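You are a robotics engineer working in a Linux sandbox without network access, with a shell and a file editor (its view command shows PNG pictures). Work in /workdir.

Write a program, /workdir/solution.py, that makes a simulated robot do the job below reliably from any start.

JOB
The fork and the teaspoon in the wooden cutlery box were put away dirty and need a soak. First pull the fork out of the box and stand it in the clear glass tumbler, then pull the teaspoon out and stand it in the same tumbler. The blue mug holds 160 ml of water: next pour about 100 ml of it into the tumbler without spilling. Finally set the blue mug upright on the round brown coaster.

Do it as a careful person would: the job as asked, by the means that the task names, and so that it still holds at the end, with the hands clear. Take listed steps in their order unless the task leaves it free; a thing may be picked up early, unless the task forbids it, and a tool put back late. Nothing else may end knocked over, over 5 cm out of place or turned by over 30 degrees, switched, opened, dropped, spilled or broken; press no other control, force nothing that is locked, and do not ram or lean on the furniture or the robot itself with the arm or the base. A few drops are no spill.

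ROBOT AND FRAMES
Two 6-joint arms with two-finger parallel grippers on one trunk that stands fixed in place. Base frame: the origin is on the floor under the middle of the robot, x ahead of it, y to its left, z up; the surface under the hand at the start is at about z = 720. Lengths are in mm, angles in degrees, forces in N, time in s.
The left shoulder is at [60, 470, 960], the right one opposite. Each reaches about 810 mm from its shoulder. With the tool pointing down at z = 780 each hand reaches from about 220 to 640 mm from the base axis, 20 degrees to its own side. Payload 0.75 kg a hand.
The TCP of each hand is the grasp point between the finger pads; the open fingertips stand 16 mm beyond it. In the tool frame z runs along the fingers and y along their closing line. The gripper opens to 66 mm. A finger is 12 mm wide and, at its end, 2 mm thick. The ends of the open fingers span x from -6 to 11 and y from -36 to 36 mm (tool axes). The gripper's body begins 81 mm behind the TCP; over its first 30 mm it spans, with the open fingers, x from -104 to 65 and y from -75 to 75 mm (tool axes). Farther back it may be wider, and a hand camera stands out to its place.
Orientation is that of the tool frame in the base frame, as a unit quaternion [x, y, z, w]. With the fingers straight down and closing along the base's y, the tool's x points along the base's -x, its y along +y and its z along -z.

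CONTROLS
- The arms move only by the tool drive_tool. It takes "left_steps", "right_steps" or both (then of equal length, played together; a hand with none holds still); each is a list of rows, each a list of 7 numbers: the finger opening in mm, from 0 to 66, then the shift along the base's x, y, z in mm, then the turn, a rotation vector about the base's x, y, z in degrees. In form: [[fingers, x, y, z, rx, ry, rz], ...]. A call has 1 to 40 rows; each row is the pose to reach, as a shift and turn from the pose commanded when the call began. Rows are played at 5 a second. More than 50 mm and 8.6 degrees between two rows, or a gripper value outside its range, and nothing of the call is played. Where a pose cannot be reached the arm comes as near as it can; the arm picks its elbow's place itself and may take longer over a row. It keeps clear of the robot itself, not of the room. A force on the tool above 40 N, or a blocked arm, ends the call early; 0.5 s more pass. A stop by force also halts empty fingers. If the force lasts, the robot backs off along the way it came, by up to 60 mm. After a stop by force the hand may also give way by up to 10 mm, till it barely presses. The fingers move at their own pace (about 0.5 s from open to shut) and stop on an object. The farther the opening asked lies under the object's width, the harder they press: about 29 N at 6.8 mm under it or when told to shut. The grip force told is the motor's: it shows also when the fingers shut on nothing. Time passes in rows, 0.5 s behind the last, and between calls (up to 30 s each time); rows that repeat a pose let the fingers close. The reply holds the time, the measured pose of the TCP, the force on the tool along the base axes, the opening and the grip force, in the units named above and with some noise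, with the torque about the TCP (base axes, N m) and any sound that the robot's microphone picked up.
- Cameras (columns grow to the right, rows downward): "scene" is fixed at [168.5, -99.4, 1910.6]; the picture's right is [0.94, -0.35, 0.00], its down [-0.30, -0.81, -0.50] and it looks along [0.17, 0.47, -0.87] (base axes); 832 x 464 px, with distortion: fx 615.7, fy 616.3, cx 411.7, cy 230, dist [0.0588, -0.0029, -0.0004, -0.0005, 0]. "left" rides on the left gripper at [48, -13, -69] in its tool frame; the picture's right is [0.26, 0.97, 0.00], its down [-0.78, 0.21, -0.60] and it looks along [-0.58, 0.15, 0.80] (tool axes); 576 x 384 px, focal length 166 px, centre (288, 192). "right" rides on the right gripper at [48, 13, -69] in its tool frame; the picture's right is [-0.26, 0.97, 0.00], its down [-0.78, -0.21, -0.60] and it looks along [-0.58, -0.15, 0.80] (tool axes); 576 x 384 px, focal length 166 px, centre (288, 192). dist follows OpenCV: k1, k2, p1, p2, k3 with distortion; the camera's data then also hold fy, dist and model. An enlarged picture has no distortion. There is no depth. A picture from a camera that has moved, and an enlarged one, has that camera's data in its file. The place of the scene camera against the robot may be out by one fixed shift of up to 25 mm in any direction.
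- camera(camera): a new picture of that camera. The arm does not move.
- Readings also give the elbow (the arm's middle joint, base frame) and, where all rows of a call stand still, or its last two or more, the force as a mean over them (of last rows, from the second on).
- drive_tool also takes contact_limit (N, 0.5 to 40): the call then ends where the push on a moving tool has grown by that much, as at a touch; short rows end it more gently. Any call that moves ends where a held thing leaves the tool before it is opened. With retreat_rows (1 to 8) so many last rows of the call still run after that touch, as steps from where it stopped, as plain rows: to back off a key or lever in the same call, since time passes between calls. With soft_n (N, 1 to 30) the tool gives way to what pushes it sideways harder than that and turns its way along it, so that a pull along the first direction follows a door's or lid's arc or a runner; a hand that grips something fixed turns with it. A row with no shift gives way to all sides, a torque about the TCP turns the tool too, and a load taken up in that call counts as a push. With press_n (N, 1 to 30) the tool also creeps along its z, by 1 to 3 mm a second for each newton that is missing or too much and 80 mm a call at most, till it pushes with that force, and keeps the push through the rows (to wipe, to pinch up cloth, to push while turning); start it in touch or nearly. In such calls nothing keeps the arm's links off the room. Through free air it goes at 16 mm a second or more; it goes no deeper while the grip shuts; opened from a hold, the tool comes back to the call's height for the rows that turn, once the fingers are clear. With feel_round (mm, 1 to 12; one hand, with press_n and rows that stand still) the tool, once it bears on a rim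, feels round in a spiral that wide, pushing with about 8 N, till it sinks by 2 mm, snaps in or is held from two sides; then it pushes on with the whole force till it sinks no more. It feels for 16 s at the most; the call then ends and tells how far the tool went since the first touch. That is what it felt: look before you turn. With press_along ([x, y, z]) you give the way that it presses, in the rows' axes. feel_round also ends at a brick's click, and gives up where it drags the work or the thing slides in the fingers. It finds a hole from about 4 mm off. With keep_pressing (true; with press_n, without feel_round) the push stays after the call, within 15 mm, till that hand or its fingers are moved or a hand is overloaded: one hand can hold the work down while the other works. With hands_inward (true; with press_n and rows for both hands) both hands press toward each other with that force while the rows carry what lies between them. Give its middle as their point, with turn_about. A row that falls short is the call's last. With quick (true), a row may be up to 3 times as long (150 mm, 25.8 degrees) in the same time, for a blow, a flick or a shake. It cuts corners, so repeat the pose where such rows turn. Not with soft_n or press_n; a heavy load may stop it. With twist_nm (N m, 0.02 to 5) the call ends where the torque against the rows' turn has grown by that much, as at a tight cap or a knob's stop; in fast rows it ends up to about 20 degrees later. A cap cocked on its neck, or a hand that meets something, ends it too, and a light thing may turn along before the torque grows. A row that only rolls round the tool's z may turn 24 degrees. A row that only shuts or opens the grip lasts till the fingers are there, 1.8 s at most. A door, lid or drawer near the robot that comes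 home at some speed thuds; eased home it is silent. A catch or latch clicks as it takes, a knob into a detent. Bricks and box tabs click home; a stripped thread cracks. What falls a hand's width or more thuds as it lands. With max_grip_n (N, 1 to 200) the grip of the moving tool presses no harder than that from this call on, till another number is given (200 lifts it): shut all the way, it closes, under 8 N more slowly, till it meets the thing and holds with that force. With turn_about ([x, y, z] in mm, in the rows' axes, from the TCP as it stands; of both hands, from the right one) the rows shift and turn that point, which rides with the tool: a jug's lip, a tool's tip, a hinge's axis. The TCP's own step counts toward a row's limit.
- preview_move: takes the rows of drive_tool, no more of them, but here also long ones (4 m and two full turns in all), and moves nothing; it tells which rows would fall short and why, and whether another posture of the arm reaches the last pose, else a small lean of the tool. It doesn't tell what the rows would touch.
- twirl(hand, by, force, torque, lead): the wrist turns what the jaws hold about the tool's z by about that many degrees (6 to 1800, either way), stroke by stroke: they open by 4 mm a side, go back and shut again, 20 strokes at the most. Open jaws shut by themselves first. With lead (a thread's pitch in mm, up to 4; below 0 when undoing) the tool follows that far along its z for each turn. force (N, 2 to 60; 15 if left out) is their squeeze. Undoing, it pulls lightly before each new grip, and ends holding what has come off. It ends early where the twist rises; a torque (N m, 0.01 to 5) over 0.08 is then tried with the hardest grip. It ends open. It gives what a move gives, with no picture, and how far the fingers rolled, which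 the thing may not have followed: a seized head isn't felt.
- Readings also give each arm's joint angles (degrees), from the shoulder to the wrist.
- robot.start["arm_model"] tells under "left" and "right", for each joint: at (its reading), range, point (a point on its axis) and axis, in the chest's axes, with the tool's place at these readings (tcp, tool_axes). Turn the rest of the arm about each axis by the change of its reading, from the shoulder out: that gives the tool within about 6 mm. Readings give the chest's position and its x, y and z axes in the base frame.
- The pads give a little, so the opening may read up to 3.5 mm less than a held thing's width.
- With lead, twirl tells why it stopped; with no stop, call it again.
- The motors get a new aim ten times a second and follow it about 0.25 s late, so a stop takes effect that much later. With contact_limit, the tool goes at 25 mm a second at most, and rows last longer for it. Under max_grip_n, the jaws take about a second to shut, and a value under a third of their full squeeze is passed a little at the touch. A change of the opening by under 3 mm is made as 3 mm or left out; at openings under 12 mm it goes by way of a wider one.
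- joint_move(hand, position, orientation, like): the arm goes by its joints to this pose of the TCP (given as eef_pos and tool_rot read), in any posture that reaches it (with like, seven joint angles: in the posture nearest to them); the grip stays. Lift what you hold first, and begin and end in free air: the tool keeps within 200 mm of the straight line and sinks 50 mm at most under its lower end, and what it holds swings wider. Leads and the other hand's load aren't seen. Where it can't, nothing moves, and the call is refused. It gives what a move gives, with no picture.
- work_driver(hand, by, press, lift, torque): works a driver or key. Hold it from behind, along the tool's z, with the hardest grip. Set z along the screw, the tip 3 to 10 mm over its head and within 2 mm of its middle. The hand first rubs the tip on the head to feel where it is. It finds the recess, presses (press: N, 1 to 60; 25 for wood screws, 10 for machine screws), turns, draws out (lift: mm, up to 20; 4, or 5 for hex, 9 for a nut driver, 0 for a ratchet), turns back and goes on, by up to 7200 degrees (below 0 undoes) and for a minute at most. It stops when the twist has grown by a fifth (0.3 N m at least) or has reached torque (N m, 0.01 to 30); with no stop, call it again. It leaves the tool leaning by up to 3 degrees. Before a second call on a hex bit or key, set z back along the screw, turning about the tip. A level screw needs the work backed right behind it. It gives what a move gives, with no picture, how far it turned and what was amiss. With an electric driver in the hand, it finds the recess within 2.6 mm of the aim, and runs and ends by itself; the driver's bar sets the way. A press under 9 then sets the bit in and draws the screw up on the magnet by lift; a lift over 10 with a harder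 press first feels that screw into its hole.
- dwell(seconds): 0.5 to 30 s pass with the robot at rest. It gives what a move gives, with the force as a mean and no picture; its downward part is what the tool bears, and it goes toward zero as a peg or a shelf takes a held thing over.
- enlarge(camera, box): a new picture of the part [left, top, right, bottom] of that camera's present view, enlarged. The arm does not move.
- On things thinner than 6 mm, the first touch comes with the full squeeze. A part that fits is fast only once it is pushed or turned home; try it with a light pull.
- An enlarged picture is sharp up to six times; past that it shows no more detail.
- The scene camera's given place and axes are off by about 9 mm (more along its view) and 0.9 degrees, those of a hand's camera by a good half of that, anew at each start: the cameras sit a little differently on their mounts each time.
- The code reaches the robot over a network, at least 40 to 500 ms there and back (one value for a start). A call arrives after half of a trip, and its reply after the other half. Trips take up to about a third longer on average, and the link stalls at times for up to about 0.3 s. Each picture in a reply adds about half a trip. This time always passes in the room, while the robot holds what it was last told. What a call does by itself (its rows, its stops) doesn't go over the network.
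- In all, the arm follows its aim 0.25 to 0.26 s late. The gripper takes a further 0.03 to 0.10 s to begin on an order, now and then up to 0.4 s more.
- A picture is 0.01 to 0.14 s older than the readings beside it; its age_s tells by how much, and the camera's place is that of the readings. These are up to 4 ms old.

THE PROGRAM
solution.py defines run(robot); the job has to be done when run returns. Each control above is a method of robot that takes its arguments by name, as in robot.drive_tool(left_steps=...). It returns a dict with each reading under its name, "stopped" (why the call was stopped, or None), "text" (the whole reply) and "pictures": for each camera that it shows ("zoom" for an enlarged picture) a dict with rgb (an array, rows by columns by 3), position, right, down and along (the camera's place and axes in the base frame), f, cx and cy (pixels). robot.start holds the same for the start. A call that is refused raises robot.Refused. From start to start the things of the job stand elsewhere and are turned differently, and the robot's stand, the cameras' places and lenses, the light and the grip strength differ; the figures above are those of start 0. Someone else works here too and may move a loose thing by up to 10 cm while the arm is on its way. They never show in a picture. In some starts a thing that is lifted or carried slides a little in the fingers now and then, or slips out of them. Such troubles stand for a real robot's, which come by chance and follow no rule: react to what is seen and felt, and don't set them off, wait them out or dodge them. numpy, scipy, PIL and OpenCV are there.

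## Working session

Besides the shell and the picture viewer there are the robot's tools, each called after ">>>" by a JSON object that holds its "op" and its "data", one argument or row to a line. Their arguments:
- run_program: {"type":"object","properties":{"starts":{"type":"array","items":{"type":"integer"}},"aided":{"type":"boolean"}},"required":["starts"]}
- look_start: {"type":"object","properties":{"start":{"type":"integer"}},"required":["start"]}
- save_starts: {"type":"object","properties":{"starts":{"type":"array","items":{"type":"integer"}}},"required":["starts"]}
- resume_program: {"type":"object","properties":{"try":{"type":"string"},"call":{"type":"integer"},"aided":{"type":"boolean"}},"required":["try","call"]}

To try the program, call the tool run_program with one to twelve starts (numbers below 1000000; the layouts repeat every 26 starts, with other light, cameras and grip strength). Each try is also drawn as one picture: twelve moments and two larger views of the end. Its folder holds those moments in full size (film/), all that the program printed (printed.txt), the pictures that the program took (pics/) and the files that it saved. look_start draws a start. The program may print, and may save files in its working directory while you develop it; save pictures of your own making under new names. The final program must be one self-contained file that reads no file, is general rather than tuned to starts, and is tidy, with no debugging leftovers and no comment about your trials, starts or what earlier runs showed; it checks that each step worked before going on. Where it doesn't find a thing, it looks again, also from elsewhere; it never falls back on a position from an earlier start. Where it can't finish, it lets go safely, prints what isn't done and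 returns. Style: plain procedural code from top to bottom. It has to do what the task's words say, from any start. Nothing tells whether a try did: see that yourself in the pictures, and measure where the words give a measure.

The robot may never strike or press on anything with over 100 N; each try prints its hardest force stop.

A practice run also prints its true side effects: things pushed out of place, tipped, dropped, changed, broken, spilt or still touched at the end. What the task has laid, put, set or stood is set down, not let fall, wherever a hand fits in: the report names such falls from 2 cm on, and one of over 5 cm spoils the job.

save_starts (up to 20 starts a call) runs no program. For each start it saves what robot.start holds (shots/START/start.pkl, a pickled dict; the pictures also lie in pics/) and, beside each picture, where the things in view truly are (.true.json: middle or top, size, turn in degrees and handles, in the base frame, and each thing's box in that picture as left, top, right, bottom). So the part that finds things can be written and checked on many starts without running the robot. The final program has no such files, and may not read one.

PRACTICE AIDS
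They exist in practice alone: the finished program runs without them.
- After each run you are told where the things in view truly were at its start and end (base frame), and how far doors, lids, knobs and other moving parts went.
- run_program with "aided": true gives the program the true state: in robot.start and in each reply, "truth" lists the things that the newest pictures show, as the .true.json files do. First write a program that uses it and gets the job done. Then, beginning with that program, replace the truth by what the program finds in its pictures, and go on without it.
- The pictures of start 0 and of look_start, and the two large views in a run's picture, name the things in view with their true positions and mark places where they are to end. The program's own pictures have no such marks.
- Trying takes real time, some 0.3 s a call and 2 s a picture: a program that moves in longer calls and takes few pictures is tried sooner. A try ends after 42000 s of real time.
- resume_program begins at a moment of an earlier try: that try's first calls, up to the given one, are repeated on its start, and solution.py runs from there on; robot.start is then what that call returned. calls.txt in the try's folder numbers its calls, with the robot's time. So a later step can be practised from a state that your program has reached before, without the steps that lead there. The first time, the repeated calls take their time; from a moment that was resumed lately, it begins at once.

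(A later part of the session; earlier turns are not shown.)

```bash
cd /workdir && cat src/a_arm.py src/b_eye.py
```

```text
import cv2
import numpy as np
from scipy.spatial.transform import Rotation

X, Y, Z = np.eye(3)
TABLE = 720.0
SIDE = {"left": 1, "right": -1}

# Arm: link lengths, the bend of the upper arm, and the joint ranges that plans may use.
# The elbow stays bent, since in a straight arm the joints' friction reads as a large force.
UPPER, FORE, HAND, BEND = 305.9, 300.0, 199.7, 11.31
LOWEST = np.array([-170, -95, 50, -168, 14, -168])
HIGHEST = np.array([170, 66, 165, 168, 120, 168])
LADEN = np.array([0, 0, 13, 0, 0, 0])
TOOL_AXES = np.array([[0.0, 0, 1], [0, 1, 0], [-1, 0, 0]])
LAG = np.array([0.18, 0.95, 0.44, 0.28, 0.2, 0.22])
SAG = np.array([0, 1.25, 0.2, 0, 0, 0]) / 500
# Degrees that each joint gives under the filled mug, for each millimetre of its lever.
GIVE = np.array([0, 0.0022, 0.0025, 0.015, 0.015, 0.015])
# Usual size of the arm's errors: six joint offsets, the stand's height, the hand camera's turn and shift.
ERROR_SIZES = np.array([0.05, 0.6, 0.6, 1.5, 2.2, 2.0, 5.0, 0.5, 0.5, 0.5, 6.0, 5.0, 7.0])
OPEN = 66

rig = {}


class Trouble(Exception):
    """A step of the job did not work."""


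# ---------------------------------------------------------------- geometry

def turn(vectors):
    """Rotation matrices of rotation vectors in degrees."""
    vectors = np.asarray(vectors, float)
    matrices = Rotation.from_rotvec(np.radians(vectors.reshape(-1, 3))).as_matrix()
    return matrices.reshape(vectors.shape[:-1] + (3, 3))


def turn_vector(matrices):
    vectors = Rotation.from_matrix(matrices.reshape(-1, 3, 3)).as_rotvec()
    return np.degrees(vectors).reshape(matrices.shape[:-1])


def spin(axis, degrees):
    return turn(np.multiply.outer(degrees, axis))


def back(R):
    return np.swapaxes(R, -1, -2)


def rotated(R, v):
    return (R @ np.asarray(v, float)[..., None])[..., 0]


def size(v):
    return np.linalg.norm(v, axis=-1)


def unit(v):
    return v / size(v)[..., None]


def wrapped(degrees):
    return (degrees + 180) % 360 - 180


def bearing(v):
    return np.degrees(np.arctan2(v[..., 1], v[..., 0]))


def pose(p, R=np.eye(3)):
    """4 x 4 poses from positions and rotations."""
    p = np.asarray(p, float)
    T = np.zeros(np.broadcast_shapes(p.shape[:-1], R.shape[:-2]) + (4, 4))
    T[..., :3, :3], T[..., :3, 3], T[..., 3, 3] = R, p, 1
    return T


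def place(T):
    return T[..., :3, 3]


def axes(T):
    return T[..., :3, :3]


def undo(T):
    return pose(-rotated(back(axes(T)), place(T)), back(axes(T)))


def shifted(T, by):
    return pose(place(T) + by, axes(T))


def placed(T, points):
    """The points (any shape) of a thing, for each of the poses T."""
    flat = points.reshape(-1, 3) @ back(axes(T)) + place(T)[..., None, :]
    return flat.reshape(T.shape[:-2] + points.shape)


def between(a, b, count):
    """Poses on the straight way from a to b, both included, along a new last-but-two axis."""
    s = np.linspace(0, 1, count)[:, None]
    sweep = turn(turn_vector(axes(b) @ back(axes(a)))[..., None, :] * s)
    return pose(place(a)[..., None, :] * (1 - s) + place(b)[..., None, :] * s, sweep @ axes(a)[..., None, :, :])


# ---------------------------------------------------------------- the arm

def shoulder():
    return np.array([60.0, 470.0 * SIDE[rig["hand"]], 960.0])


def forward(q):
    """Tool pose and elbow place for the six joint angles."""
    yaw = spin(Z, q[..., 0])
    elbow = shoulder() + (yaw @ spin(Y, q[..., 1] + BEND))[..., 2] * UPPER
    forearm = yaw @ spin(Y, q[..., 1] + q[..., 2] - 90)
    R = forearm @ spin(X, q[..., 3]) @ spin(Y, q[..., 4]) @ spin(X, q[..., 5]) @ TOOL_AXES
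    return pose(elbow + forearm[..., 0] * FORE + R[..., 2] * HAND, R), elbow


def inverse(T):
    """Joint angles for tool poses, elbow up. Out of reach, the elbow comes out straight."""
    wrist = place(T) - axes(T)[..., 2] * HAND - shoulder()
    reach = np.clip(size(wrist), 50, UPPER + FORE - 0.01)
    rise = np.degrees(np.arccos((UPPER**2 + reach**2 - FORE**2) / (2 * UPPER * reach)))
    fold = np.degrees(np.arccos((UPPER**2 + FORE**2 - reach**2) / (2 * UPPER * FORE)))
    q1 = bearing(wrist)
    q2 = np.degrees(np.arctan2(size(wrist[..., :2]), wrist[..., 2])) - rise - BEND
    q3 = 180 - fold + BEND
    M = back(spin(Z, q1) @ spin(Y, q2 + q3 - 90)) @ axes(T) @ TOOL_AXES.T
    rest = np.degrees([np.arctan2(M[..., 1, 0], -M[..., 2, 0]), np.arccos(np.clip(M[..., 0, 0], -1, 1)),
                       np.arctan2(M[..., 0, 1], M[..., 0, 2])])
    return np.stack([q1, q2, q3, *rest], -1)


def reading(name):
    return rig["readings"][rig["hand"] + "_" + name]


def read_pose():
    return pose(reading("eef_pos"), Rotation.from_quat(reading("tool_rot")).as_matrix())


def true_pose(q, errors):
    """Where the tool really is at the read joint angles q, given the arm's errors."""
    return shifted(forward(q + errors[..., :6])[0], errors[..., 6:7] * Z)


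def joints_for(T):
    """The joint readings at which the tool really stands at T."""
    return inverse(shifted(T, -rig["errors"][6] * Z)) - rig["errors"][:6]


def joints():
    return inverse(read_pose())


def tool():
    return true_pose(joints(), rig["errors"])


def drive(rows, **options):
    reply = rig["robot"].drive_tool(**{rig["hand"] + "_steps": np.array(rows, float).tolist()}, **options)
    rig["readings"] = reply
    return reply["stopped"] or ("out of reach" if "out of reach" in reply["text"] else None)


def levers(q):
    """How many millimetres the held thing's middle sinks for each radian of each joint."""
    nudged = forward(q[..., None, :] + np.vstack([np.zeros(6), np.degrees(0.001) * np.eye(6)]))[0]
    heights = placed(nudged, rig["middle"])[..., 2]
    return (heights[..., :1] - heights[..., 1:]) / 0.001


def aim_for(q, lead, weight):
    """The pose to command so that the soft joints come to rest at q, bearing a share of the filled mug's weight."""
    sag = size((place(forward(q)[0]) - shoulder())[..., :2])[..., None] * SAG + weight[..., None] * GIVE * levers(q)
    return forward(q + lead - sag)[0]


def perform(steps, weights):
    """Play joint angles, five a second from the present ones on, leading each joint by its lag and sag.

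    Returns why the move was stopped, or None.
    """
    leads = [rig["lead"]]
    for change in np.diff(steps, axis=0):
        leads.append(np.clip(leads[-1] + np.clip(8 * change, -0.8, 0.8), -LAG, LAG))
    aims = aim_for(steps, np.array(leads), weights)
    for first in range(0, len(aims) - 1, 40):
        start, ends = aims[first], aims[first + 1:first + 41]
        stopped = drive(np.c_[np.full(len(ends), rig["opening"]), place(ends) - place(start),
                              turn_vector(axes(ends) @ axes(start).T)])
        if stopped:
            rig.update(lead=np.zeros(6), weight=weights[first])
            return stopped
    rig.update(lead=np.clip(leads[-1] + 0.5 * (steps[-1] - joints()), -LAG, LAG), weight=weights[-1])
    return None


def follow(path, speed=130.0, spin_rate=28.0, weight=None):
    """Go along a path of joint angles with a gentle start and end, changing to a new share of the mug's weight."""
    path = np.vstack([joints(), path])
    gain = 0 if weight is None else weight - rig["weight"]
    T = forward(path)[0]
    swing = np.maximum(size(turn_vector(axes(T[1:]) @ back(axes(T[:-1])))), np.abs(np.diff(path[:, 2])) * 1.3)
    clock = np.r_[0, np.cumsum(np.maximum(size(np.diff(place(T), axis=0)) / speed, swing / spin_rate))]
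    count = int(np.ceil(5 * (clock[-1] + abs(gain)) + 1e-6))
    pace = np.convolve(np.ones(count), np.ones(min(count, 4)))
    s = np.r_[0, np.cumsum(pace), pace.sum()] / pace.sum()
    return perform(np.stack([np.interp(s * clock[-1], clock, column) for column in path.T], 1), rig["weight"] + s * gain)


def take_hand(hand):
    rig.update(hand=hand, opening=OPEN, lead=-LAG * [0, 0.3, 0.3, 0, 0, 0], errors=np.zeros(len(ERROR_SIZES)),
               doubt=np.diag(np.r_[np.ones(6), ERROR_SIZES]**2), held=None, hold=None, weight=0.0, middle=np.zeros(3))


def facing(heading, pitch=0.0, roll=0.0):
    """Tool axes: pitched up from straight down toward the heading, then rolled about the fingers."""
    return spin(Z, heading) @ spin(Y, 90 - np.asarray(pitch)) @ TOOL_AXES @ spin(Z, roll)


def park():
    """Rise clear of the table, then swing the arm out to its own side."""
    here = tool()
    raised = joints_for(between(here, shifted(here, max(0, 1060 - here[2, 3]) * Z), 8))
    follow(np.vstack([raised, np.linspace(raised[-1], [0, -25, 100, 0, 100, 0], 12)]), 170)


# ---------------------------------------------------------------- pictures

def camera_pose(pic):
    return pose(pic["position"], np.array([pic["right"], pic["down"], pic["along"]]).T)


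def filed(pic):
    """A picture with the arm's joints and the camera's nominal pose in the tool frame."""
    return dict(pic, joints=joints(), lens=undo(read_pose()) @ camera_pose(pic))


def eye(pic, errors, in_hand=False):
    """The real pose of the camera that took a picture, in the base frame or the tool frame."""
    lens = pose(place(pic["lens"]) + errors[..., 10:13], turn(errors[..., 7:10]) @ axes(pic["lens"]))
    return lens if in_hand else true_pose(pic["joints"], errors) @ lens


def pixels(pic, points):
    """Pixel coordinates of points given in the camera's frame."""
    scale = np.float32(pic["f"]) / np.maximum(points[..., 2:], 1)
    return points[..., :2] * scale + np.float32([pic["cx"] - 0.5, pic["cy"] - 0.5])


def project(pic, points, in_hand=False):
    return pixels(pic, placed(undo(eye(pic, rig["errors"], in_hand)), np.asarray(points, float)))


def sample(image, at):
    flat = at.reshape(-1, 2).astype(np.float32)
    grid = np.vstack([flat, np.zeros((-len(flat) % 2048, 2), np.float32)]).reshape(-1, 2048, 2)
    values = cv2.remap(image, grid, None, cv2.INTER_LINEAR).reshape((-1,) + image.shape[2:])
    return values[:len(flat)].reshape(at.shape[:-1] + image.shape[2:])


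def rest(seconds=0.5):
    rig["readings"] = rig["robot"].dwell(seconds=seconds)


def wide_view():
    rest()
    return filed(rig["robot"].camera(camera=rig["hand"])["pictures"][rig["hand"]])


def close_view(points):
    """An enlarged picture from the hand's camera that takes in these points."""
    rest()
    extent = np.array([2 * rig["cx"], 2 * rig["cy"]]).round()
    at = project(dict(rig, joints=joints()), points).reshape(-1, 2)
    half = extent * np.clip((np.ptp(at, axis=0) / extent).max() / 2, 1 / 12, 0.45)
    middle = np.clip((at.min(0) + at.max(0)) / 2, half, extent - half)
    box = np.r_[middle - half, middle + half].round().astype(int).tolist()
    return filed(rig["robot"].enlarge(camera=rig["hand"], box=box)["pictures"]["zoom"])


def tones(pic):
    """Log brightness, warmth (red over blue) and redness (red over green) of a picture."""
    if "tones" not in pic:
        r, g, b = np.log(cv2.GaussianBlur(pic["rgb"].astype(np.float32), (0, 0), 1.0) + 15).transpose(2, 0, 1)
        pic["tones"] = np.dstack([(r + g + b) / 3, r - b, r - g])
    return pic["tones"]


def edges(pic, blur):
    """Thin edges as vectors of about unit strength, spread over blur pixels.

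    They are double-angle vectors, or in a picture marked "blue" vectors that point to the bluer side.
    """
    if "edges" not in pic:
        image = -tones(pic)[..., 1] if "blue" in pic else tones(pic) * np.float32([1, 0.8, 0.8])
        slope = cv2.Sobel(image, -1, 1, 0, scale=1 / 8) + 1j * cv2.Sobel(image, -1, 0, 1, scale=1 / 8)
        vector = slope if "blue" in pic else (slope**2).sum(2)
        steep = (np.abs(vector) if "blue" in pic else np.sqrt(np.abs(vector))).astype(np.float32)
        angle = np.angle(vector) / (1 if "blue" in pic else 2)
        at = np.dstack(np.meshgrid(np.arange(image.shape[1]), np.arange(image.shape[0])))
        step = np.dstack([np.cos(angle), np.sin(angle)])
        crest = (steep >= sample(steep, at + step)) & (steep >= sample(steep, at - step))
        vector *= crest * steep**2 / (steep**2 + (0.025 if "blue" in pic else 0.012)**2) / (np.abs(vector) + 1e-12)
        pic["edges"] = {0: np.dstack([vector.real, vector.imag]).astype(np.float32)}
    if blur not in pic["edges"]:
        pic["edges"][blur] = cv2.GaussianBlur(pic["edges"][0], (0, 0), blur) * (2.5 * blur)
    return pic["edges"][blur]


def marked_blue(pic):
    return {**{key: value for key, value in pic.items() if key != "edges"}, "blue": True}


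# ---------------------------------------------------------------- fitting outlines to edges

def dashes(corners, step=3.0):
    """A line through the corners as short pieces: an array of pairs of points."""
    pieces = []
    for a, b in zip(np.array(corners[:-1], float), np.array(corners[1:], float)):
        points = np.linspace(a, b, 1 + max(1, round(size(b - a) / step)))
        pieces.append(np.stack([points[:-1], points[1:]], 1))
    return np.concatenate(pieces)


def ring(radius, height, first=0.0, last=360.0, count=41):
    angles = np.radians(np.linspace(first, last, count))
    points = np.c_[radius * np.cos(angles), radius * np.sin(angles), np.full(count, height)]
    return np.stack([points[:-1], points[1:]], 1)


def flanks(viewer, low, high):
    """The two side outlines of a round body between two (radius, height) levels, and its near foot."""
    toward, half = bearing(viewer), np.degrees(np.arccos(min(high[0] / size(viewer[:2]), 1)))
    if half < 55:
        return np.zeros((0, 2, 3))
    lines = [dashes([spin(Z, toward + side * half) @ [r, 0, z] for r, z in (low, high)], 6) for side in (1, -1)]
    return np.concatenate(lines + [ring(low[0] - 1, low[1] - 5, toward - 0.7 * half, toward + 0.7 * half, 14)])


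def strokes(pic, seen_from, outline):
    """Middles and normals in the picture of an outline's pieces, for poses in the camera's frame."""
    ends = pixels(pic, placed(seen_from.astype(np.float32), outline.astype(np.float32)))
    along = ends[..., 1, :] - ends[..., 0, :]
    along /= np.hypot(along[..., :1], along[..., 1:]) + 1e-6
    return (ends[..., 0, :] + ends[..., 1, :]) / 2, along[..., ::-1] * np.float32([-1, 1])


def agreement(pic, at, normal, blur):
    edge, nx, ny = sample(edges(pic, blur), at), normal[..., 0], normal[..., 1]
    if "blue" not in pic:
        nx, ny = nx * nx - ny * ny, 2 * nx * ny
    return np.minimum(edge[..., 0] * nx + edge[..., 1] * ny, 1)


def fit(pics, outline_from, guess, spread, in_hand=False, tries=6000, blur=4.0, learn_above=None, pivot=np.eye(4)):
    """Fit a thing's outline to the edges of pictures. Returns its pose and a score from 0 to 1.

    spread holds the doubt about the guess: three shifts and three turns, at a pivot in the thing's own frame.
    With learn_above, the arm's errors are fitted along, and kept when the score exceeds it.
    With no spread, the doubt is what the last such fit left, of the thing and the errors together.
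    """
    doubt = rig["doubt"] * (1 if learn_above else 1e-8)
    if spread is None:
        doubt[:2, :2] += 2.5**2 * np.eye(2)
    else:
        doubt[:6], doubt[:, :6] = 0, 0
        doubt[:6, :6] = np.diag(spread)**2
    scale = np.linalg.cholesky(doubt)
    outlines = [outline_from(place(undo(guess) @ eye(pic, rig["errors"], in_hand))) for pic in pics]

    def unpack(x):
        change = x @ scale.T
        moved = pivot @ pose(change[..., :3], turn(change[..., 3:6])) @ undo(pivot)
        return guess @ moved, rig["errors"] + change[..., 6:]

    def drawn(x):
        T, errors = unpack(x)
        return [(pic, *strokes(pic, undo(eye(pic, errors, in_hand)) @ T, o)) for pic, o in zip(pics, outlines)]

    def slopes(x):
        views = drawn(np.vstack([x, x + 0.02 * np.eye(len(x))]))
        return [(pic, at[0], n[0], ((at[1:] - at[0]) * n[0]).sum(-1).T / 0.02) for pic, at, n in views]

    def scores(xs, soft):
        return np.concatenate([np.mean([agreement(*view, soft).mean(-1) for view in drawn(part)], 0)
                               for part in np.array_split(xs, 1 + len(xs) // 2000)])

    def ranked(xs, soft):
        return xs[np.argsort(0.004 * (xs**2).sum(1) - scores(xs, soft))]

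    def polished(x):
        for reach in (4, 3, 2, 1.5, 1.5, 1.2):
            offsets = np.linspace(-2 * reach, 2 * reach, 25)
            A, b = [np.eye(len(x))], [-x]
            for pic, at, n, slope in slopes(x):
                pull = np.maximum(agreement(pic, at[:, None] + n[:, None] * offsets[:, None], n[:, None], 0.8), 0)
                pull = pull**2 * np.exp(-0.5 * (offsets / reach)**2)
                near = pull * (np.abs(offsets - offsets[pull.argmax(1), None]) <= 1.5)
                weight = np.sqrt(pull.max(1)) / reach
                A.append(slope * weight[:, None])
                b.append((near * offsets).sum(1) / (near.sum(1) + 1e-9) * weight)
            A = np.vstack(A)
            left = np.linalg.inv(A.T @ A)
            x = x + left @ A.T @ np.concatenate(b)
        return x, left

    slope = np.vstack([view[3] for view in slopes(np.zeros(len(scale)))])
    _, gains, ways = np.linalg.svd(slope / np.sqrt(len(slope)), full_matrices=False)
    chance = np.random.default_rng(0)
    xs = chance.normal(size=(tries, 6)) @ ways[:6]
    for soft in (blur, 0.75 * blur, 0.5 * blur):
        xs = ranked(xs, soft)[:tries // 60]
        nudges = chance.normal(size=(12 * len(xs), 6)) / np.hypot(2 * gains[:6] / soft, 2)
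        xs = np.vstack([xs, np.repeat(xs, 12, 0) + nudges @ ways[:6]])
    results = [polished(x) for x in ranked(xs, 0.5 * blur)[:160:20]]
    x, left = max(results, key=lambda result: scores(result[0][None], 1.0)[0] - 0.004 * result[0] @ result[0])
    score = scores(x[None], 1.0)[0]
    T, errors = unpack(x)
    if learn_above and score > learn_above:
        rig.update(errors=errors, doubt=scale @ left @ scale.T)
    return T, score


def box_outline(viewer):
    rim = np.array([(-50, -42), (50, -42), (50, 42), (-50, 42), (-50, -42)], float)
    parts = [dashes(np.c_[rim, np.full(5, 95)], 6)]
    for a, b in ((-45, -2.5), (2.5, 45)):
        parts.append(dashes([(a, -37, 95), (b, -37, 95), (b, 37, 95), (a, 37, 95), (a, -37, 95)], 6))
    for a, b in zip(rim[:-1], rim[1:]):
        if (viewer[:2] - (a + b) / 2) @ (a + b) > 0:
            parts.append(dashes([(*a, 95), (*a, 0), (*b, 0), (*b, 95)], 7))
    return np.concatenate(parts)


def finger_outline(viewer):
    parts = []
    for side in (1, -1):
        a, b = np.array([8.5, side * 35, 16.5]), np.array([-0.6, side * 33, 15.9])
        parts += [dashes([a, a + 28 * np.array([0.226, side * 0.376, -1])], 1.5),
                  dashes([b, b + 50 * np.array([-0.343, side * 0.091, -1])], 2),
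                  dashes([a - [0, side * 1.9, 0], b], 0.8)]
    return np.concatenate(parts)
```

```bash
cd /workdir && cat src/c_plan.py
```

```text
# ---------------------------------------------------------------- shapes of the things

# Cutlery as it leans toward +y, from its foot to its top: y, z and half width, measured from where it is gripped.
PROFILES = {
    "fork": np.array([(-114, -133, 5), (-92, -101, 5.3), (-75, -82, 4.8), (-59, -63, 3.8), (-48, -47, 2.8),
                      (-42, -41, 4.3), (-33, -34, 8.8), (-23, -29, 12), (-15, -25, 12.3), (-8, -19, 11.2),
                      (-3, -11, 10.3), (0.6, 3, 10), (3.4, 21, 10)]),
    "teaspoon": np.array([(-76, -108, 3), (-68, -101, 12), (-59, -89, 14), (-52, -73, 9), (-47, -59, 2.2),
                          (-30, -39, 2.5), (-18, -23, 3.8), (-9, -12, 4.2), (-1, -1.5, 4.6), (5, 10, 4.8)]),
}
# Slope of each piece where it is gripped, and how much less it is where fingers that lie along it end.
SLOPES = {"fork": (77.0, 8.0), "teaspoon": (57.0, 0.0)}
IN_BOX = {"fork": (-24, 79.6, 139), "teaspoon": (24, 47, 111)}
GRIP_ROLL = {"fork": 10.0, "teaspoon": 30.0}
STAND_ROLLS = {"fork": [0, 30, 150, 180, -150, -30], "teaspoon": [0, 35, 70, 135, 180, -135, -70, -35]}
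CUTLERY_OPENING = 42
HEADINGS = np.arange(0, 360, 10.0)

MUG_HEIGHT, MUG_BORE, MUG_FLOOR = 95.0, 34.6, 6.5
TUMBLER_HEIGHT, TUMBLER_FLOOR, COASTER_HEIGHT = 92.0, 11.0, 6.0
# The mug's tilts where it arrives high over the tumbler and where it waits to pour, and its lip's place past the axis.
HIGH_TILT, READY_TILT, LIP_AHEAD = 30.0, 44.0, -4.0

# Room taken by each thing: middle x and y, half length and width, rounding radius, bottom, top.
BULK = {
    "box": [(0, 0, 50, 42, 0, 0, 95)],
    "wall": [(165, 0, 100, 1500, 0, 0, 900)],
    "tumbler": [(0, 0, 0, 0, 40, 0, 92)],
    "mug": [(0, 0, 0, 0, 39, 0, 95), (58, 0, 12, 0, 7, 10, 88)],
    "coaster": [(0, 0, 0, 0, 50, 0, 6)],
    "kettle": [(0, 0, 0, 0, 92, 0, 130), (0, 0, 0, 0, 80, 0, 222), (0, 0, 0, 0, 30, 0, 242)],
    "jar": [(0, 0, 0, 0, 42, 0, 168)],
    "arm's base": [(0, 0, 0, 0, 105, 0, 300)],
    "uncharted": [(0, 0, 2000, 2000, 0, 0, 225)],
    "table": [(0, 0, 2000, 2000, 0, -100, 0), (-125, 0, 300, 600, 0, 0, 110)],
}

# The poses of the things, the vessel that each piece of cutlery is in, and the millilitres of water.
world, inside, water = {}, {}, {}


def spine(name, count=14):
    """Points along a piece of cutlery, with its half width."""
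    profile = PROFILES[name]
    run = np.r_[0, np.cumsum(size(np.diff(profile[:, :2], axis=0)))]
    y, z, half = (np.interp(np.linspace(0, run[-1], count), run, column) for column in profile.T)
    return np.c_[np.zeros(count), y, z, half]


def balls_of(name):
    """Balls (x, y, z, radius) that fill a thing which is carried."""
    if name in PROFILES:
        return spine(name)
    wall = [np.c_[ring(28, z, count=10)[:, 0], np.full(9, 12.0)] for z in (11, 47, 84)]
    return np.vstack(wall + [(58, 0, 24, 11), (67, 0, 50, 12), (58, 0, 76, 11)])


def finger_balls(opening):
    return np.array([(x, side * (opening / 2 + y), z, r) for side in (1, -1) for x, y, z, r in
                     ((4, 2, 11, 6), (4, 5, 0, 8), (4, 9, -14, 12), (4, 16, -30, 17), (4, 23, -52, 25))], float)


def hand_balls(opening):
    rail = [(0, y, -96, 24) for y in (-54, -18, 18, 54)]
    rest_of_it = [(50, -13 * SIDE[rig["hand"]], -85, 24), (-68, 0, -115, 40), (0, 0, -135, 42), (0, 0, -190, 45)]
    return np.vstack([finger_balls(opening), rail, rest_of_it])


def carried(T, balls):
    """Balls moved by poses; the poses' and the balls' leading axes broadcast."""
    middles = balls[..., :3] @ back(axes(T)) + place(T)[..., None, :]
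    return np.concatenate([middles, np.broadcast_to(balls[..., 3:], middles.shape[:-1] + (1,))], -1)


def gap(balls, ignoring=()):
    """The least distance from each set of balls to the known things."""
    balls = balls.astype(np.float32)
    least = np.full(balls.shape[:-1], 100, np.float32)
    for name, T in world.items():
        if name in ignoring:
            continue
        if name in PROFILES:
            for ball in carried(T, spine(name)).astype(np.float32):
                least = np.minimum(least, size(balls[..., :3] - ball[:3]) - ball[3])
            continue
        x, y, z = np.moveaxis(placed(undo(T).astype(np.float32), balls[..., :3]), -1, 0)
        for mx, my, half_x, half_y, radius, bottom, top in BULK[name]:
            beside = np.hypot(np.maximum(np.abs(x - mx) - half_x, 0), np.maximum(np.abs(y - my) - half_y, 0)) - radius
            over = np.maximum(z - top, bottom - z)
            least = np.minimum(least, np.where((beside > 0) & (over > 0), np.hypot(beside, over),
                                               np.maximum(beside, over)))
    return (least - balls[..., 3]).min(-1)


def arm_balls(T, opening):
    elbow = forward(inverse(T))[1][..., None, :]
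    wrist = (place(T) - axes(T)[..., 2] * HAND)[..., None, :]
    forearm = wrist + (elbow - wrist) * np.array([[0.17], [0.34], [0.51]])
    forearm = np.concatenate([forearm, np.full(forearm.shape[:-1] + (1,), 38.0)], -1)
    return np.concatenate([carried(T, hand_balls(opening)), forearm], -2)


def rate(paths, opening, load=None, arm_ignores=(), load_ignores=(), enough=35.0, laden=False):
    """How good each path of tool poses is: its clearance plus a bonus for staying off the joints' ends.

    Below zero, a path is out of reach or touches something. load holds the carried balls in the tool frame.
    """
    q = joints_for(paths)
    room = np.minimum(q - LOWEST - laden * LADEN, HIGHEST - q).min((-1, -2))
    ok = (room > 0) & (np.abs(np.diff(q, axis=-2)).max((-1, -2), initial=0) < 45)
    clear = np.full(ok.shape, -1000.0)
    clear[ok] = gap(arm_balls(paths[ok], opening), arm_ignores).min(-1)
    if load is not None:
        loads = np.broadcast_to(load, ok.shape + load.shape[-2:])[ok][:, None]
        clear[ok] = np.minimum(clear[ok], gap(carried(paths[ok], loads), load_ignores).min(-1))
    return np.where(clear > 0, np.minimum(clear, enough) + np.minimum(room, 15) * np.minimum(clear / 10, 1), -1000)


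def unhidden(points, balls):
    """Which points, given in the tool frame, lie in the hand camera's picture and behind none of the balls."""
    lens = eye(rig, rig["errors"], True)
    rays, middles = points - place(lens), balls[:, :3] - place(lens)
    x, y, z = np.moveaxis(rays @ axes(lens), -1, 0)
    along = unit(rays) @ middles.T
    nearest = np.clip(along, 0, size(rays)[..., None])
    missed = (middles**2).sum(1) - 2 * nearest * along + nearest**2 > balls[:, 3]**2
    return (np.abs(x) < 1.6 * z) & (np.abs(y) < 1.1 * z) & missed.all(-1)


def load_balls():
    return carried(undo(rig["hold"]), balls_of(rig["held"])) if rig["held"] else None


def blinds():
    """The balls that hide a part of the hand camera's view."""
    return np.vstack([finger_balls(rig["opening"])] + ([load_balls()] if rig["held"] else []))


def grid(*ranges):
    return [values.ravel() for values in np.meshgrid(*ranges, indexing="ij")]


def levelled(T):
    """The same poses with their z turned upright."""
    lean = np.cross(axes(T)[..., 2], Z)
    angle = np.degrees(np.arccos(np.clip(axes(T)[..., 2, 2], -1, 1)))
    return pose(place(T), turn(lean * (angle / (size(lean) + 1e-12))[..., None]) @ axes(T))


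# ---------------------------------------------------------------- plans

def cutlery_grasps(name):
    """Ways to take a piece from where it is: merits, the tool in the piece's frame, and paths in and out."""
    piece = world[name]
    steep, roll, flip, slant = grid(np.arange(0, 81, 8), np.linspace(-1, 1, 7) * GRIP_ROLL[name], [0, 180], [1, -1])
    frame = spin(X, SLOPES[name][0] - SLOPES[name][1] * np.sin(np.radians(steep))**2 - 90)
    flat = pose([0, 0, 0], frame @ spin(Y, 180 - slant * (90 - steep)) @ spin(Z, flip)) @ pose([-4, 0, -3])
    grasps = piece @ pose([0, 0, 0], turn(frame[..., 2] * roll[:, None])) @ flat
    foot = pose(placed(piece, spine(name)[0, :3]))
    lifted = pose(place(foot) + axes(piece) @ [0, 16, 112], spin(axes(world["box"])[:, 1], -18))
    way_in = between(grasps @ pose([0, 0, -60]), grasps, 4)
    way_out = between(foot, lifted, 6) @ undo(foot) @ grasps[:, None]
    paths = np.concatenate([way_in, way_out[:, 1:]], 1)
    merit = rate(paths, CUTLERY_OPENING, arm_ignores=[name], enough=12)
    merit += 8 * unhidden(placed(undo(flat), spine(name)[:, :3]), finger_balls(3)).mean(-1)
    return merit - 9 * np.abs(roll / GRIP_ROLL[name])**2, flat, paths


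def leaning(name, toward, roll, lean, foot):
    """Poses of a piece that leans in the tumbler toward a bearing, its foot given along and across that bearing."""
    points = spine(name, 60)[:, :3]
    chord = points[np.argmax(size(points - points[0]) > 95)] - points[0]
    R = spin(Z, toward - 90) @ spin(X, -lean) @ spin(Z, roll) @ spin(X, np.degrees(np.arctan2(chord[1], chord[2])))
    return pose(place(world["tumbler"]) + rotated(spin(Z, toward), foot) - rotated(R, points[0]), R)


def stands(name):
    """Ways for a piece to go into the tumbler, as its poses from above the rim down to the floor, and their merits.

    A good way leaves the piece clear of the moves that are still to come.
    """
    toward, roll = grid(np.arange(0, 360, 15), STAND_ROLLS[name])
    ways = between(leaning(name, toward, roll, 29, [3, 0, TUMBLER_HEIGHT + 32]),
                   leaning(name, toward, roll, 29, [-16, 0, TUMBLER_FLOOR + 3]), 5)
    resting = carried(leaning(name, toward, roll, 40, [-29, 0, TUMBLER_FLOOR + 2]), spine(name)[7::2])

    def spare(balls):
        balls = balls.reshape(-1, 4)
        return (size(resting[:, :, None, :3] - balls[:, :3]) - balls[:, 3] - resting[:, :, None, 3]).min((1, 2))

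    plans = mug_plans()
    merit = np.max([1.5 * np.minimum(spare(swept), 30) + 0.5 * (worth - plans[0][0]) for worth, _, swept in plans], 0)
    if name == "fork" and inside.get("teaspoon") == "box":
        worth, _, paths = cutlery_grasps("teaspoon")
        merit += np.minimum(spare(arm_balls(paths[worth.argmax()], CUTLERY_OPENING)), 30)
    merit += 1.5 * np.minimum(gap(carried(ways, spine(name)), [name, "tumbler", "table"]).min(-1), 8)
    return ways, merit - 7 * np.abs(np.sin(np.radians(roll)))


def stand_merits(name, holds):
    """Merits of each hold with each way into the tumbler, and the tool's paths."""
    ways, worth = stands(name)
    paths = ways[None] @ holds[:, None, None]
    away = paths[:, :, -1:] @ pose([0, 0, -60])
    return worth + 1.5 * rate(np.concatenate([paths, away], 2), 36, arm_ignores=[name], enough=20), paths


def plan_piece(name):
    """The path into and out of the grasp that best suits taking a piece and standing it, and its hold."""
    merit, holds, paths = cutlery_grasps(name)
    top = np.argsort(-merit)[:20]
    total = 1.5 * merit[top] + stand_merits(name, holds[top])[0].max(1)
    best = top[total.argmax()]
    if total.max() < -300:
        raise Trouble("the %s cannot be reached" % name)
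    return paths[best], holds[best]


def best_of(merits, paths, job):
    if merits.max() < -300:
        raise Trouble("there is no room to " + job)
    return paths[0, merits.argmax()], merits.argmax()


def plan_stand():
    return best_of(*stand_merits(rig["held"], rig["hold"][None]), "stand the " + rig["held"])


def mug_holds():
    """Ways to pinch the mug's rim: the tool in the mug's frame, the mug on the side of the hand's camera."""
    around, slant = grid(np.r_[-140:-39:10, 40:141:10], [-38, -26, -13, 0, 13, 26, 38])
    R = spin(Z, around) @ spin(X, slant) @ facing(-90 * SIDE[rig["hand"]])
    return pose(rotated(spin(Z, around), [36.8, 0, MUG_HEIGHT - 14]), R) @ pose([-4, 0, 0]), slant


def pour_poses(hold, heading, tilt):
    """The mug's poses with its lip, opposite the fingers, over the tumbler and pointing along the heading."""
    lip = bearing(-place(hold @ pose([4, 0, 0])))
    heading, tilt, lip = np.broadcast_arrays(heading, tilt, lip)
    R = spin(Z, heading) @ spin(Y, tilt) @ spin(Z, -lip)
    steep = np.radians(np.maximum(tilt, READY_TILT))
    height = (11 + (LIP_AHEAD + 40) * np.cos(steep)) / np.sin(steep) + 5 * np.maximum(READY_TILT - tilt, 0)
    spot = place(world["tumbler"]) + rotated(spin(Z, heading), LIP_AHEAD * X) + (TUMBLER_HEIGHT + height)[..., None] * Z
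    return pose(spot - rotated(R, rotated(spin(Z, lip), [37, 0, MUG_HEIGHT])), R)


def pour_merits(holds):
    tilts = np.array([HIGH_TILT, READY_TILT, 56, 68, 80])
    paths = pour_poses(holds[:, None, None], HEADINGS[:, None], tilts) @ holds[:, None, None]
    load = carried(undo(holds), balls_of("mug"))[:, None]
    return rate(paths, 4, load, ["mug"], ["mug", "tumbler"], laden=True), paths


def setting_merits(holds):
    mugs = pose(place(world["coaster"]) + COASTER_HEIGHT * Z, spin(Z, HEADINGS))
    paths = between(shifted(mugs, 60 * Z), mugs, 3) @ holds[:, None, None]
    paths = np.concatenate([paths, paths[:, :, -1:] @ pose([0, 0, -50])], 2)
    load = carried(undo(holds), balls_of("mug"))[:, None]
    return np.minimum(rate(paths[:, :, :3], 4, load, ["mug"], ["mug", "coaster", "table"], laden=True),
                      rate(paths[:, :, 2:], 30, arm_ignores=["mug"])), paths


def taking_paths(holds):
    grasps = world["mug"] @ holds
    return np.concatenate([between(grasps @ pose([0, 0, -55]), grasps, 3), shifted(grasps, 35 * Z)[..., None, :, :]], -3)


def mug_plans():
    """For each heading of the pour, best first: the merit, the best hold on the mug, and the balls that it sweeps."""
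    holds, slant = mug_holds()
    taking = rate(taking_paths(holds), 44, arm_ignores=["mug"], laden=True)
    top = np.argsort(0.3 * np.abs(slant) - taking)[:40]
    holds, slant, taking = holds[top], slant[top], taking[top]
    (pouring, pours), (setting, sets) = pour_merits(holds), setting_merits(holds)
    parts = np.broadcast_arrays(taking[:, None], pouring, setting.max(1)[:, None])
    merit = np.sum(parts, 0) + np.min(parts, 0) - 0.3 * np.abs(slant[:, None])
    plans = []
    for way, best in enumerate(merit.argmax(0)):
        if merit[best, way] > 0:
            swept = np.concatenate([taking_paths(holds[best]), pours[best, way], sets[best, setting[best].argmax()]])
            balls = np.concatenate([arm_balls(swept, 30), carried(swept @ undo(holds[best]), balls_of("mug"))], 1)
            plans.append((merit[best, way], holds[best], balls))
    if not plans:
        raise Trouble("there is no way to take the mug, pour and set it down")
    return sorted(plans, key=lambda plan: -plan[0])


def plan_mug():
    hold = mug_plans()[0][1]
    return taking_paths(hold), hold


def plan_pour():
    return best_of(*pour_merits(rig["hold"][None]), "pour")


def plan_setting():
    return best_of(*setting_merits(rig["hold"][None]), "set the mug down")
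```

```bash
cd /workdir && cat src/d_find.py src/e_moves.py
```

```text
# ---------------------------------------------------------------- finding the things

def mug_outline(viewer):
    """The rim's near white-to-blue border, and its far outer edge, each with the bluer side on its right."""
    toward = bearing(viewer)
    return np.concatenate([ring(38.3, 94.6, toward - 105, toward + 105, 43),
                           ring(39.8, 93.4, toward + 270, toward + 90, 37)])


def tumbler_outline(viewer):
    return np.concatenate([ring(39.6, 91), ring(37.5, 91), ring(33.5, TUMBLER_FLOOR),
                           flanks(viewer, (36, 8), (39.3, 85))])


def coaster_outline(viewer):
    return ring(50, 4, count=81)


def cutlery_outline(name, first=0, last=None):
    """An outline maker for the part of a piece between two rows of its profile."""
    y, z, half = PROFILES[name].T
    parts = [dashes(np.c_[side * half, y, z][first:last], 2.5) for side in (1, -1)]
    if name == "fork" and last is None:
        parts += [dashes(np.c_[side * half / 3, y, z][8:], 2.5) for side in (1, -1)]
    return lambda viewer: np.concatenate(parts)


OUTLINES = {"box": box_outline, "tumbler": tumbler_outline, "mug": mug_outline, "coaster": coaster_outline}
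GOOD_FIT = {"box": 0.42, "tumbler": 0.36, "mug": 0.4, "coaster": 0.42}
TOPS = {"box": (52, 95), "tumbler": (38.5, 91), "mug": (37.5, 94), "coaster": (50, 4),
        "kettle": (57, 217), "jar": (33, 164)}


def likeness(pic, name, spots):
    """How much the picture looks like the thing standing at each of these poses, by edges and colours."""
    seen_from = (undo(eye(pic, rig["errors"])) @ spots).astype(np.float32)

    def colours(radius, height):
        return sample(tones(pic), pixels(pic, placed(seen_from, ring(radius, height, count=13)[:, 0])))

    def ramp(value, low, high):
        return np.clip((value - low) / (high - low), 0, 1)

    if name == "box":
        fits = agreement(pic, *strokes(pic, seen_from, box_outline(Z)[::2]), 1.5).mean(-1)
        inside = colours(27, 95)
        return (fits + 0.1) * ramp(inside[..., 1].mean(1), 0.1, 0.25) * ramp(
            np.median(colours(100, 30)[..., 0], 1) - inside[..., 0].mean(1), 0.05, 0.45)
    radius, height = TOPS[name]
    fits = agreement(pic, *strokes(pic, seen_from, ring(radius, height, count=25)), 1.5).mean(-1) + 0.1
    inside, outside = colours(0.65 * radius, height), np.median(colours(1.45 * radius, height), 1)
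    blue = ramp(-inside[..., 1], 0.2, 0.45).mean(1)
    if name == "jar":
        return fits * blue**2
    if name == "kettle":
        return fits * ramp(inside[..., 0].mean(1), 4.4, 4.1) * ramp(np.abs(inside[..., 1]).mean(1), 0.3, 0.15)
    if name == "mug":
        wall = ramp(-colours(39, 60)[..., 1], 0.15, 0.4).mean(1)
        return fits * ramp(wall, 0, 0.25) * ramp(blue, 0.4, 0.1) * ramp(inside[..., 1].mean(1), 0.4, 0.25)
    redder = np.median(inside[..., 2], 1) - outside[:, 2]
    if name == "coaster":
        return fits * ramp(redder, 0.04, 0.16) * ramp(inside[..., 0].std(1), 0.3, 0.15)
    return fits * ramp(redder, 0.16, 0.06) * ramp(inside[..., 1].mean(1), 0.1, 0.3)


def candidates(pics, name, around, reach, slack=1):
    """The three likeliest poses of a thing within reach (x, y) of a pose, each with its likeness.

    The pictures may disagree by slack steps of the search.
    """
    xs, ys = (np.arange(-half, half + 1, 6.0) for half in reach)
    x, y = grid(xs, ys)
    spots = shifted(around, np.c_[x, y, 0 * x])
    maps = []
    for pic in pics:
        tops = placed(undo(true_pose(pic["joints"], rig["errors"])), place(spots) + TOPS[name][1] * Z)
        maps.append(np.float32(likeness(pic, name, spots) * unhidden(tops, blinds())).reshape(len(xs), -1))
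    spread = np.sort([cv2.dilate(one, np.ones((2 * slack + 1,) * 2, np.uint8)) for one in maps], 0)
    total = (0.8 * spread[-2:].mean(0) + 0.2 * np.max(maps, 0)).ravel()
    found = []
    for _ in range(3):
        best = total.argmax()
        found.append((spots[best], total[best]))
        total[np.hypot(x - x[best], y - y[best]) < 60] = -1
    return found


def upright(T, height):
    """The pose stood upright about its point at this height."""
    return pose(placed(T, height * Z) - height * Z, spin(Z, bearing(T[:, 0])))


def handle_bearing(pic, mug):
    """The way the mug's handle points: where blue shows beside the body."""
    ways = np.arange(0, 360, 3.0)
    points = placed(spin_poses(ways), np.array([(50, 0, 82), (62, 0, 78), (71, 0, 66), (73, 0, 52), (70, 0, 38),
                                                (61, 0, 26), (50, 0, 19.0)]))
    viewer = place(eye(pic, rig["errors"])) - place(mug)
    share = (np.linspace(0, MUG_HEIGHT, 12) - points[..., 2:]) / (viewer[2] - points[..., 2:])
    free = size(points[..., None, :2] + share[..., None] * (viewer - points)[..., None, :2]).min(-1) > 42
    blue = np.clip(-sample(tones(pic), project(pic, points + place(mug)))[..., 1] / 0.15, -1, 1)
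    votes = (free * (blue + 0.3)).sum(1)
    return ways[sum(np.roll(votes, step) for step in (-1, 0, 1)).argmax()]


def spin_poses(degrees):
    return pose([0, 0, 0], spin(Z, degrees))


def surround(name, T, margin):
    """Points that frame a thing in a picture."""
    half, top = {"box": (62, 150), "coaster": (50, 6), "mug": (52, 95)}.get(name, (42, 95))
    return placed(T, np.concatenate([ring(half + margin, z, count=9)[:, 0] for z in (0, top)]))


def in_view(outline_from, T):
    """An outline maker that leaves out what the fingers and their load hide of a thing at T in the tool frame."""
    def visible(viewer):
        pieces = outline_from(viewer)
        seen = unhidden(placed(T, pieces[:, 0]), blinds())
        return pieces[seen] if seen.mean() > 0.3 else pieces
    return visible


def measure(name, guess, doubt=6.0, learn=False):
    """Fit a thing standing near the guess in a new close picture. Returns the picture, or None if it isn't there."""
    pic = close_view(surround(name, guess, 20 + 1.2 * doubt))
    height, tilt = (0.3, 0.1) if learn else (2.0, 0.6)
    spread = [doubt, doubt, height, tilt, tilt, min(doubt, 10) / 1.5 if name == "box" else 0.01] if doubt else None
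    T, score = fit([marked_blue(pic) if name == "mug" else pic], in_view(OUTLINES[name], undo(tool()) @ guess),
                   guess, spread, tries=12000 if name == "box" else 4000,
                   learn_above=GOOD_FIT[name] + 0.05 if learn else None)
    note("measure", name, T, score, pic, guess)
    if score < GOOD_FIT[name]:
        return None
    T = upright(T, TOPS[name][1])
    world.update({piece: T @ undo(world[name]) @ world[piece] for piece in inside if inside[piece] == name})
    world[name] = T
    return pic


def still_there(name):
    """Measure a thing again from where the hand is. False only where it should be in view and is not."""
    seen = unhidden(placed(undo(tool()) @ world[name], ring(*TOPS[name])[:, 0]), blinds())
    note("seen", name, seen.mean())
    return seen.mean() < 0.45 or measure(name, world[name], 4) is not None


def without(pic, names):
    """A copy of a picture that lacks the edges of these pieces of cutlery, or of the tumbler's rim."""
    pic = {key: value for key, value in pic.items() if key != "edges"}
    for name in names:
        if name in PROFILES:
            y, z, half = PROFILES[name].T
            border = np.r_[np.c_[half, y, z], np.c_[-half, y, z][::-1]]
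        else:
            border = np.r_[ring(39.6, 91), ring(37.5, 91, 360, 0)].reshape(-1, 3)
        border = [project(pic, placed(world[name], border)).round().astype(np.int32)]
        cv2.polylines(cv2.fillPoly(edges(pic, 0), border, 0), border, True, 0, 4)
    return pic


def find_piece(pics, name, poses):
    """Fit a piece near the likeliest of many poses. Returns its pose and score."""
    pics = [without(pic, {"tumbler", *inside} - {name}) for pic in pics]
    outline, rough = cutlery_outline(name), 0
    for pic in pics:
        parts = np.array_split(undo(eye(pic, rig["errors"])) @ poses, 1 + len(poses) // 4000)
        rough += np.concatenate([agreement(pic, *strokes(pic, part, outline(Z)[::3]), 3.0).mean(-1) for part in parts])
    found = []
    for _ in range(5):
        best = poses[rough.argmax()]
        fits = [fit([pic], outline, best, [2.5, 2, 2, 2, 4, 4], tries=1800, blur=3.0, pivot=pose(spine(name)[7, :3]))
                for pic in pics]
        found.append((fits[0][0], np.mean([score for _, score in fits]), fits))
        rough[(size(place(poses) - place(best)) < 12) & (poses[:, :3, 0] @ best[:3, 0] > 0.5)] = -1
    T, score, fits = max(found, key=lambda result: result[1])
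    for pic, one in zip(pics, fits):
        note("piece", name, *one, pic, T)
    return T, score


def note(*args):
    pass


# ---------------------------------------------------------------- moving and looking

def play(path, speed, spin_rate, weight=None):
    """Follow a path. In a stretched arm friction alone can read as a push, so there it goes on once, more slowly."""
    stopped = follow(path, speed, spin_rate, weight)
    if stopped and "force" in stopped and joints()[2] < 75:
        stopped = follow(path[size(path - joints()).argmin():], speed / 2, spin_rate / 2, weight)
    if stopped:
        raise Trouble("a move ended early: " + stopped)


def grip(*openings):
    rig["opening"] = openings[-1]
    drive([[opening, 0, 0, 0, 0, 0, 0] for opening in openings + openings[-1:]])


def pace():
    return (55.0, 13.0) if rig["held"] == "mug" else (120.0, 26.0)


def ways_to(goal):
    """Arched ways from here to a tool pose, each with its merit. A held mug stays level."""
    u = np.linspace(0, 1, 25)
    s = (u * u * (3 - 2 * u))[:, None]
    direct = true_pose(joints() * (1 - s) + joints_for(goal) * s, rig["errors"])
    if rig["held"] == "mug":
        direct = between(direct, levelled(direct @ undo(rig["hold"])) @ rig["hold"], 5)[
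            np.arange(25), np.minimum(np.minimum(np.arange(25), 24 - np.arange(25)), 4)]
    rise, inward = grid([0, 30, 60, 100, 150, 210], [0, 50, 110, -60])
    home = unit((shoulder() - place(direct)) * [1, 1, 0])
    ways = shifted(direct, np.sin(np.pi * u)[:, None] * (rise[:, None, None] * Z + inward[:, None, None] * home))
    merits = rate(ways[:, 1:-1, None], rig["opening"], load_balls(), enough=45).mean(1)
    jerky = np.abs(np.diff(joints_for(ways), axis=1)).max((1, 2)) > 28
    return ways, merits - 1000 * jerky - 0.02 * np.hypot(rise, inward)


def travel(goal):
    ways, merits = ways_to(goal)
    if merits.max() < -60:
        raise Trouble("there is no free way for the arm")
    play(joints_for(ways[merits.argmax(), 1:]), *pace())


def slide(goal, speed=50.0, within=None):
    """Go straight to a tool pose, and creep after it until the tool is within so many millimetres."""
    play(joints_for(between(tool(), goal, 9)[1:]), speed, pace()[1])
    for _ in range(3 if within else 0):
        if size(place(tool()) - place(goal)) < within:
            break
        play(joints_for(goal)[None], 10.0, 4.0)


def vantage(name, T, avoid=(), near=None, slant=28, margin=15):
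    """A tool pose with a free, slanting view of a thing, close to a posture and unlike those to avoid."""
    chance = np.random.default_rng(len(avoid))
    heading, pitch, roll, up, across, distance = chance.uniform(-1, 1, (6, 2500))
    middle = place(T) + 0.7 * TOPS[name][1] * Z
    if rig["held"] == "mug":
        R = spin(Z, 180 * heading) @ axes(rig["hold"])
    else:
        R = facing(bearing(middle - shoulder()) + 60 * heading, 28 + 34 * pitch, 105 * roll)
    rays = rotated(R, unit(np.c_[0.3 * up - 0.08, across * (1.1 if rig["held"] else 0.4), np.ones(len(up))]))
    eyes = middle - rays * (310 + 80 * distance)[:, None]
    poses = pose(eyes - rotated(R, place(rig["lens"])), R)
    merit = rate(poses[:, None], rig["opening"], load_balls(), enough=45) * (poses[:, 2, 3] > TABLE + 235)
    poses, eyes, rays, distance, merit = (values[merit > 25] for values in (poses, eyes, rays, distance, merit))
    if not len(poses):
        raise Trouble("there is no place from which to see the " + name)
    points = placed(T, np.concatenate([ring(TOPS[name][0] + margin, z, count=9)[:, 0] for z in (3, TOPS[name][1])]))
    sight = points[:, None] + (eyes[:, None, None] - points[:, None]) * np.linspace(0.05, 0.8, 10)[:, None]
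    seen = unhidden(placed(undo(poses), points), blinds()) & (
        gap(np.concatenate([sight, 0 * sight[..., :1]], -1), [name, "uncharted", *PROFILES]) > 0)
    askew = np.abs(np.degrees(np.arccos(-rays[:, 2])) - (40 if name == "box" else slant))
    q = joints_for(poses)
    merit = (0.5 * merit + 150 * seen.mean(1) - 0.8 * askew - 0.02 * askew**2 - 5 * distance
             - 0.15 * size(q - (joints() if near is None else joints_for(near))))
    for other in avoid:
        merit += 0.6 * np.minimum(size(q - joints_for(other)), 85)
    for best in np.argsort(-merit)[:12]:
        if ways_to(poses[best])[1].max() > 0:
            break
    return poses[best]


def locate(name, guesses=None, doubt=6.0, near=None, learn=False):
    """Measure where a thing stands. Where it isn't at a guess, search wide pictures and look from elsewhere."""
    guesses, missed, used = guesses or [(world[name], 1.0)], [], []
    for _ in range(8):
        guess = max(guesses, key=lambda g: g[1] * 0.4**sum(size(place(g[0]) - m) < 25 for m in missed))[0]
        used.append(vantage(name, guess, used if missed and size(place(guess) - missed[-1]) < 25 else (), near))
        travel(used[-1])
        pic = measure(name, guess, doubt, learn)
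        if pic is not None:
            if name == "mug":
                world[name] = pose(place(world[name]), spin(Z, handle_bearing(pic, world[name])))
            return pic
        missed.append(place(guess))
        guesses += [found for found in candidates([wide_view()], name, guess, (132, 132)) if found[1] > 0.25]
        doubt = max(doubt, 10)
    raise Trouble("the %s was not found" % name)


def survey():
    """Calibrate the hand's camera on its own fingers, and take wide pictures of the table from above."""
    grip(OPEN)
    pic = wide_view()
    rig.update({key: pic[key] for key in ("lens", "f", "cx", "cy")})
    fit([pic], finger_outline, np.eye(4), [0.3, 0.3, 0.3, 0.1, 0.1, 0.1], True, learn_above=0.5)
    pics = []
    for inward, radius, pitch in ((-20, 290, -5), (10, 290, -8), (28, 270, 10), (48, 260, -10), (62, 270, -8),
                                  (70, 300, 10), (55, 380, -10)):
        heading = -SIDE[rig["hand"]] * inward
        T = pose(shoulder() * [1, 1, 0] + spin(Z, heading) @ [radius, 0, 1100], facing(heading, pitch))
        play(np.linspace(joints(), joints_for(T), 8)[1:], 170, 30)
        pics.append(wide_view())
    return pics


def guesses_in(pics, name, slack):
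    middle = pose([430, 470 if rig["hand"] == "left" else -190, TABLE])
    return candidates(pics, name, middle, (264, 480), slack)


def chart_table():
    """Choose the arm that has the things before it, calibrate it on the box, and find everything else."""
    for hand in ("left", "right"):
        take_hand(hand)
        park()
    for hand in ("right", "left", "right"):
        take_hand(hand)
        pics = survey()
        note("hand", [guesses_in(pics, name, 3)[0][1] for name in ("mug", "coaster", "box")], pics)
        if np.mean([guesses_in(pics, name, 3)[0][1] for name in ("mug", "coaster")]) > 0.45:
            break
        park()
    world.update(table=pose(TABLE * Z), uncharted=pose(TABLE * Z))
    world["arm's base"] = shifted(world["table"], shoulder() * [1, 1, 0])
    locate("box", guesses_in(pics, "box", 3), 18, learn=True)
    used = [tool()]
    for _ in range(3):
        world["wall"] = world["box"]
        used.append(vantage("box", world["box"], used))
        travel(used[-1])
        measure("box", world["box"], 0, learn=True)
    world["wall"] = world["box"]
    for name in PROFILES:
        world[name], inside[name] = world["box"] @ pose(IN_BOX[name]), "box"
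    for name in ("kettle", "jar", "mug", "tumbler", "coaster"):
        spot, likely = guesses_in(pics, name, 1)[0]
        note("likely", name, spot, likely)
        if likely > 0.36:
            world[name] = spot
    del world["uncharted"]
    for name in ("coaster", "mug", "tumbler"):
        locate(name, guesses_in(pics, name, 1), 10)
```

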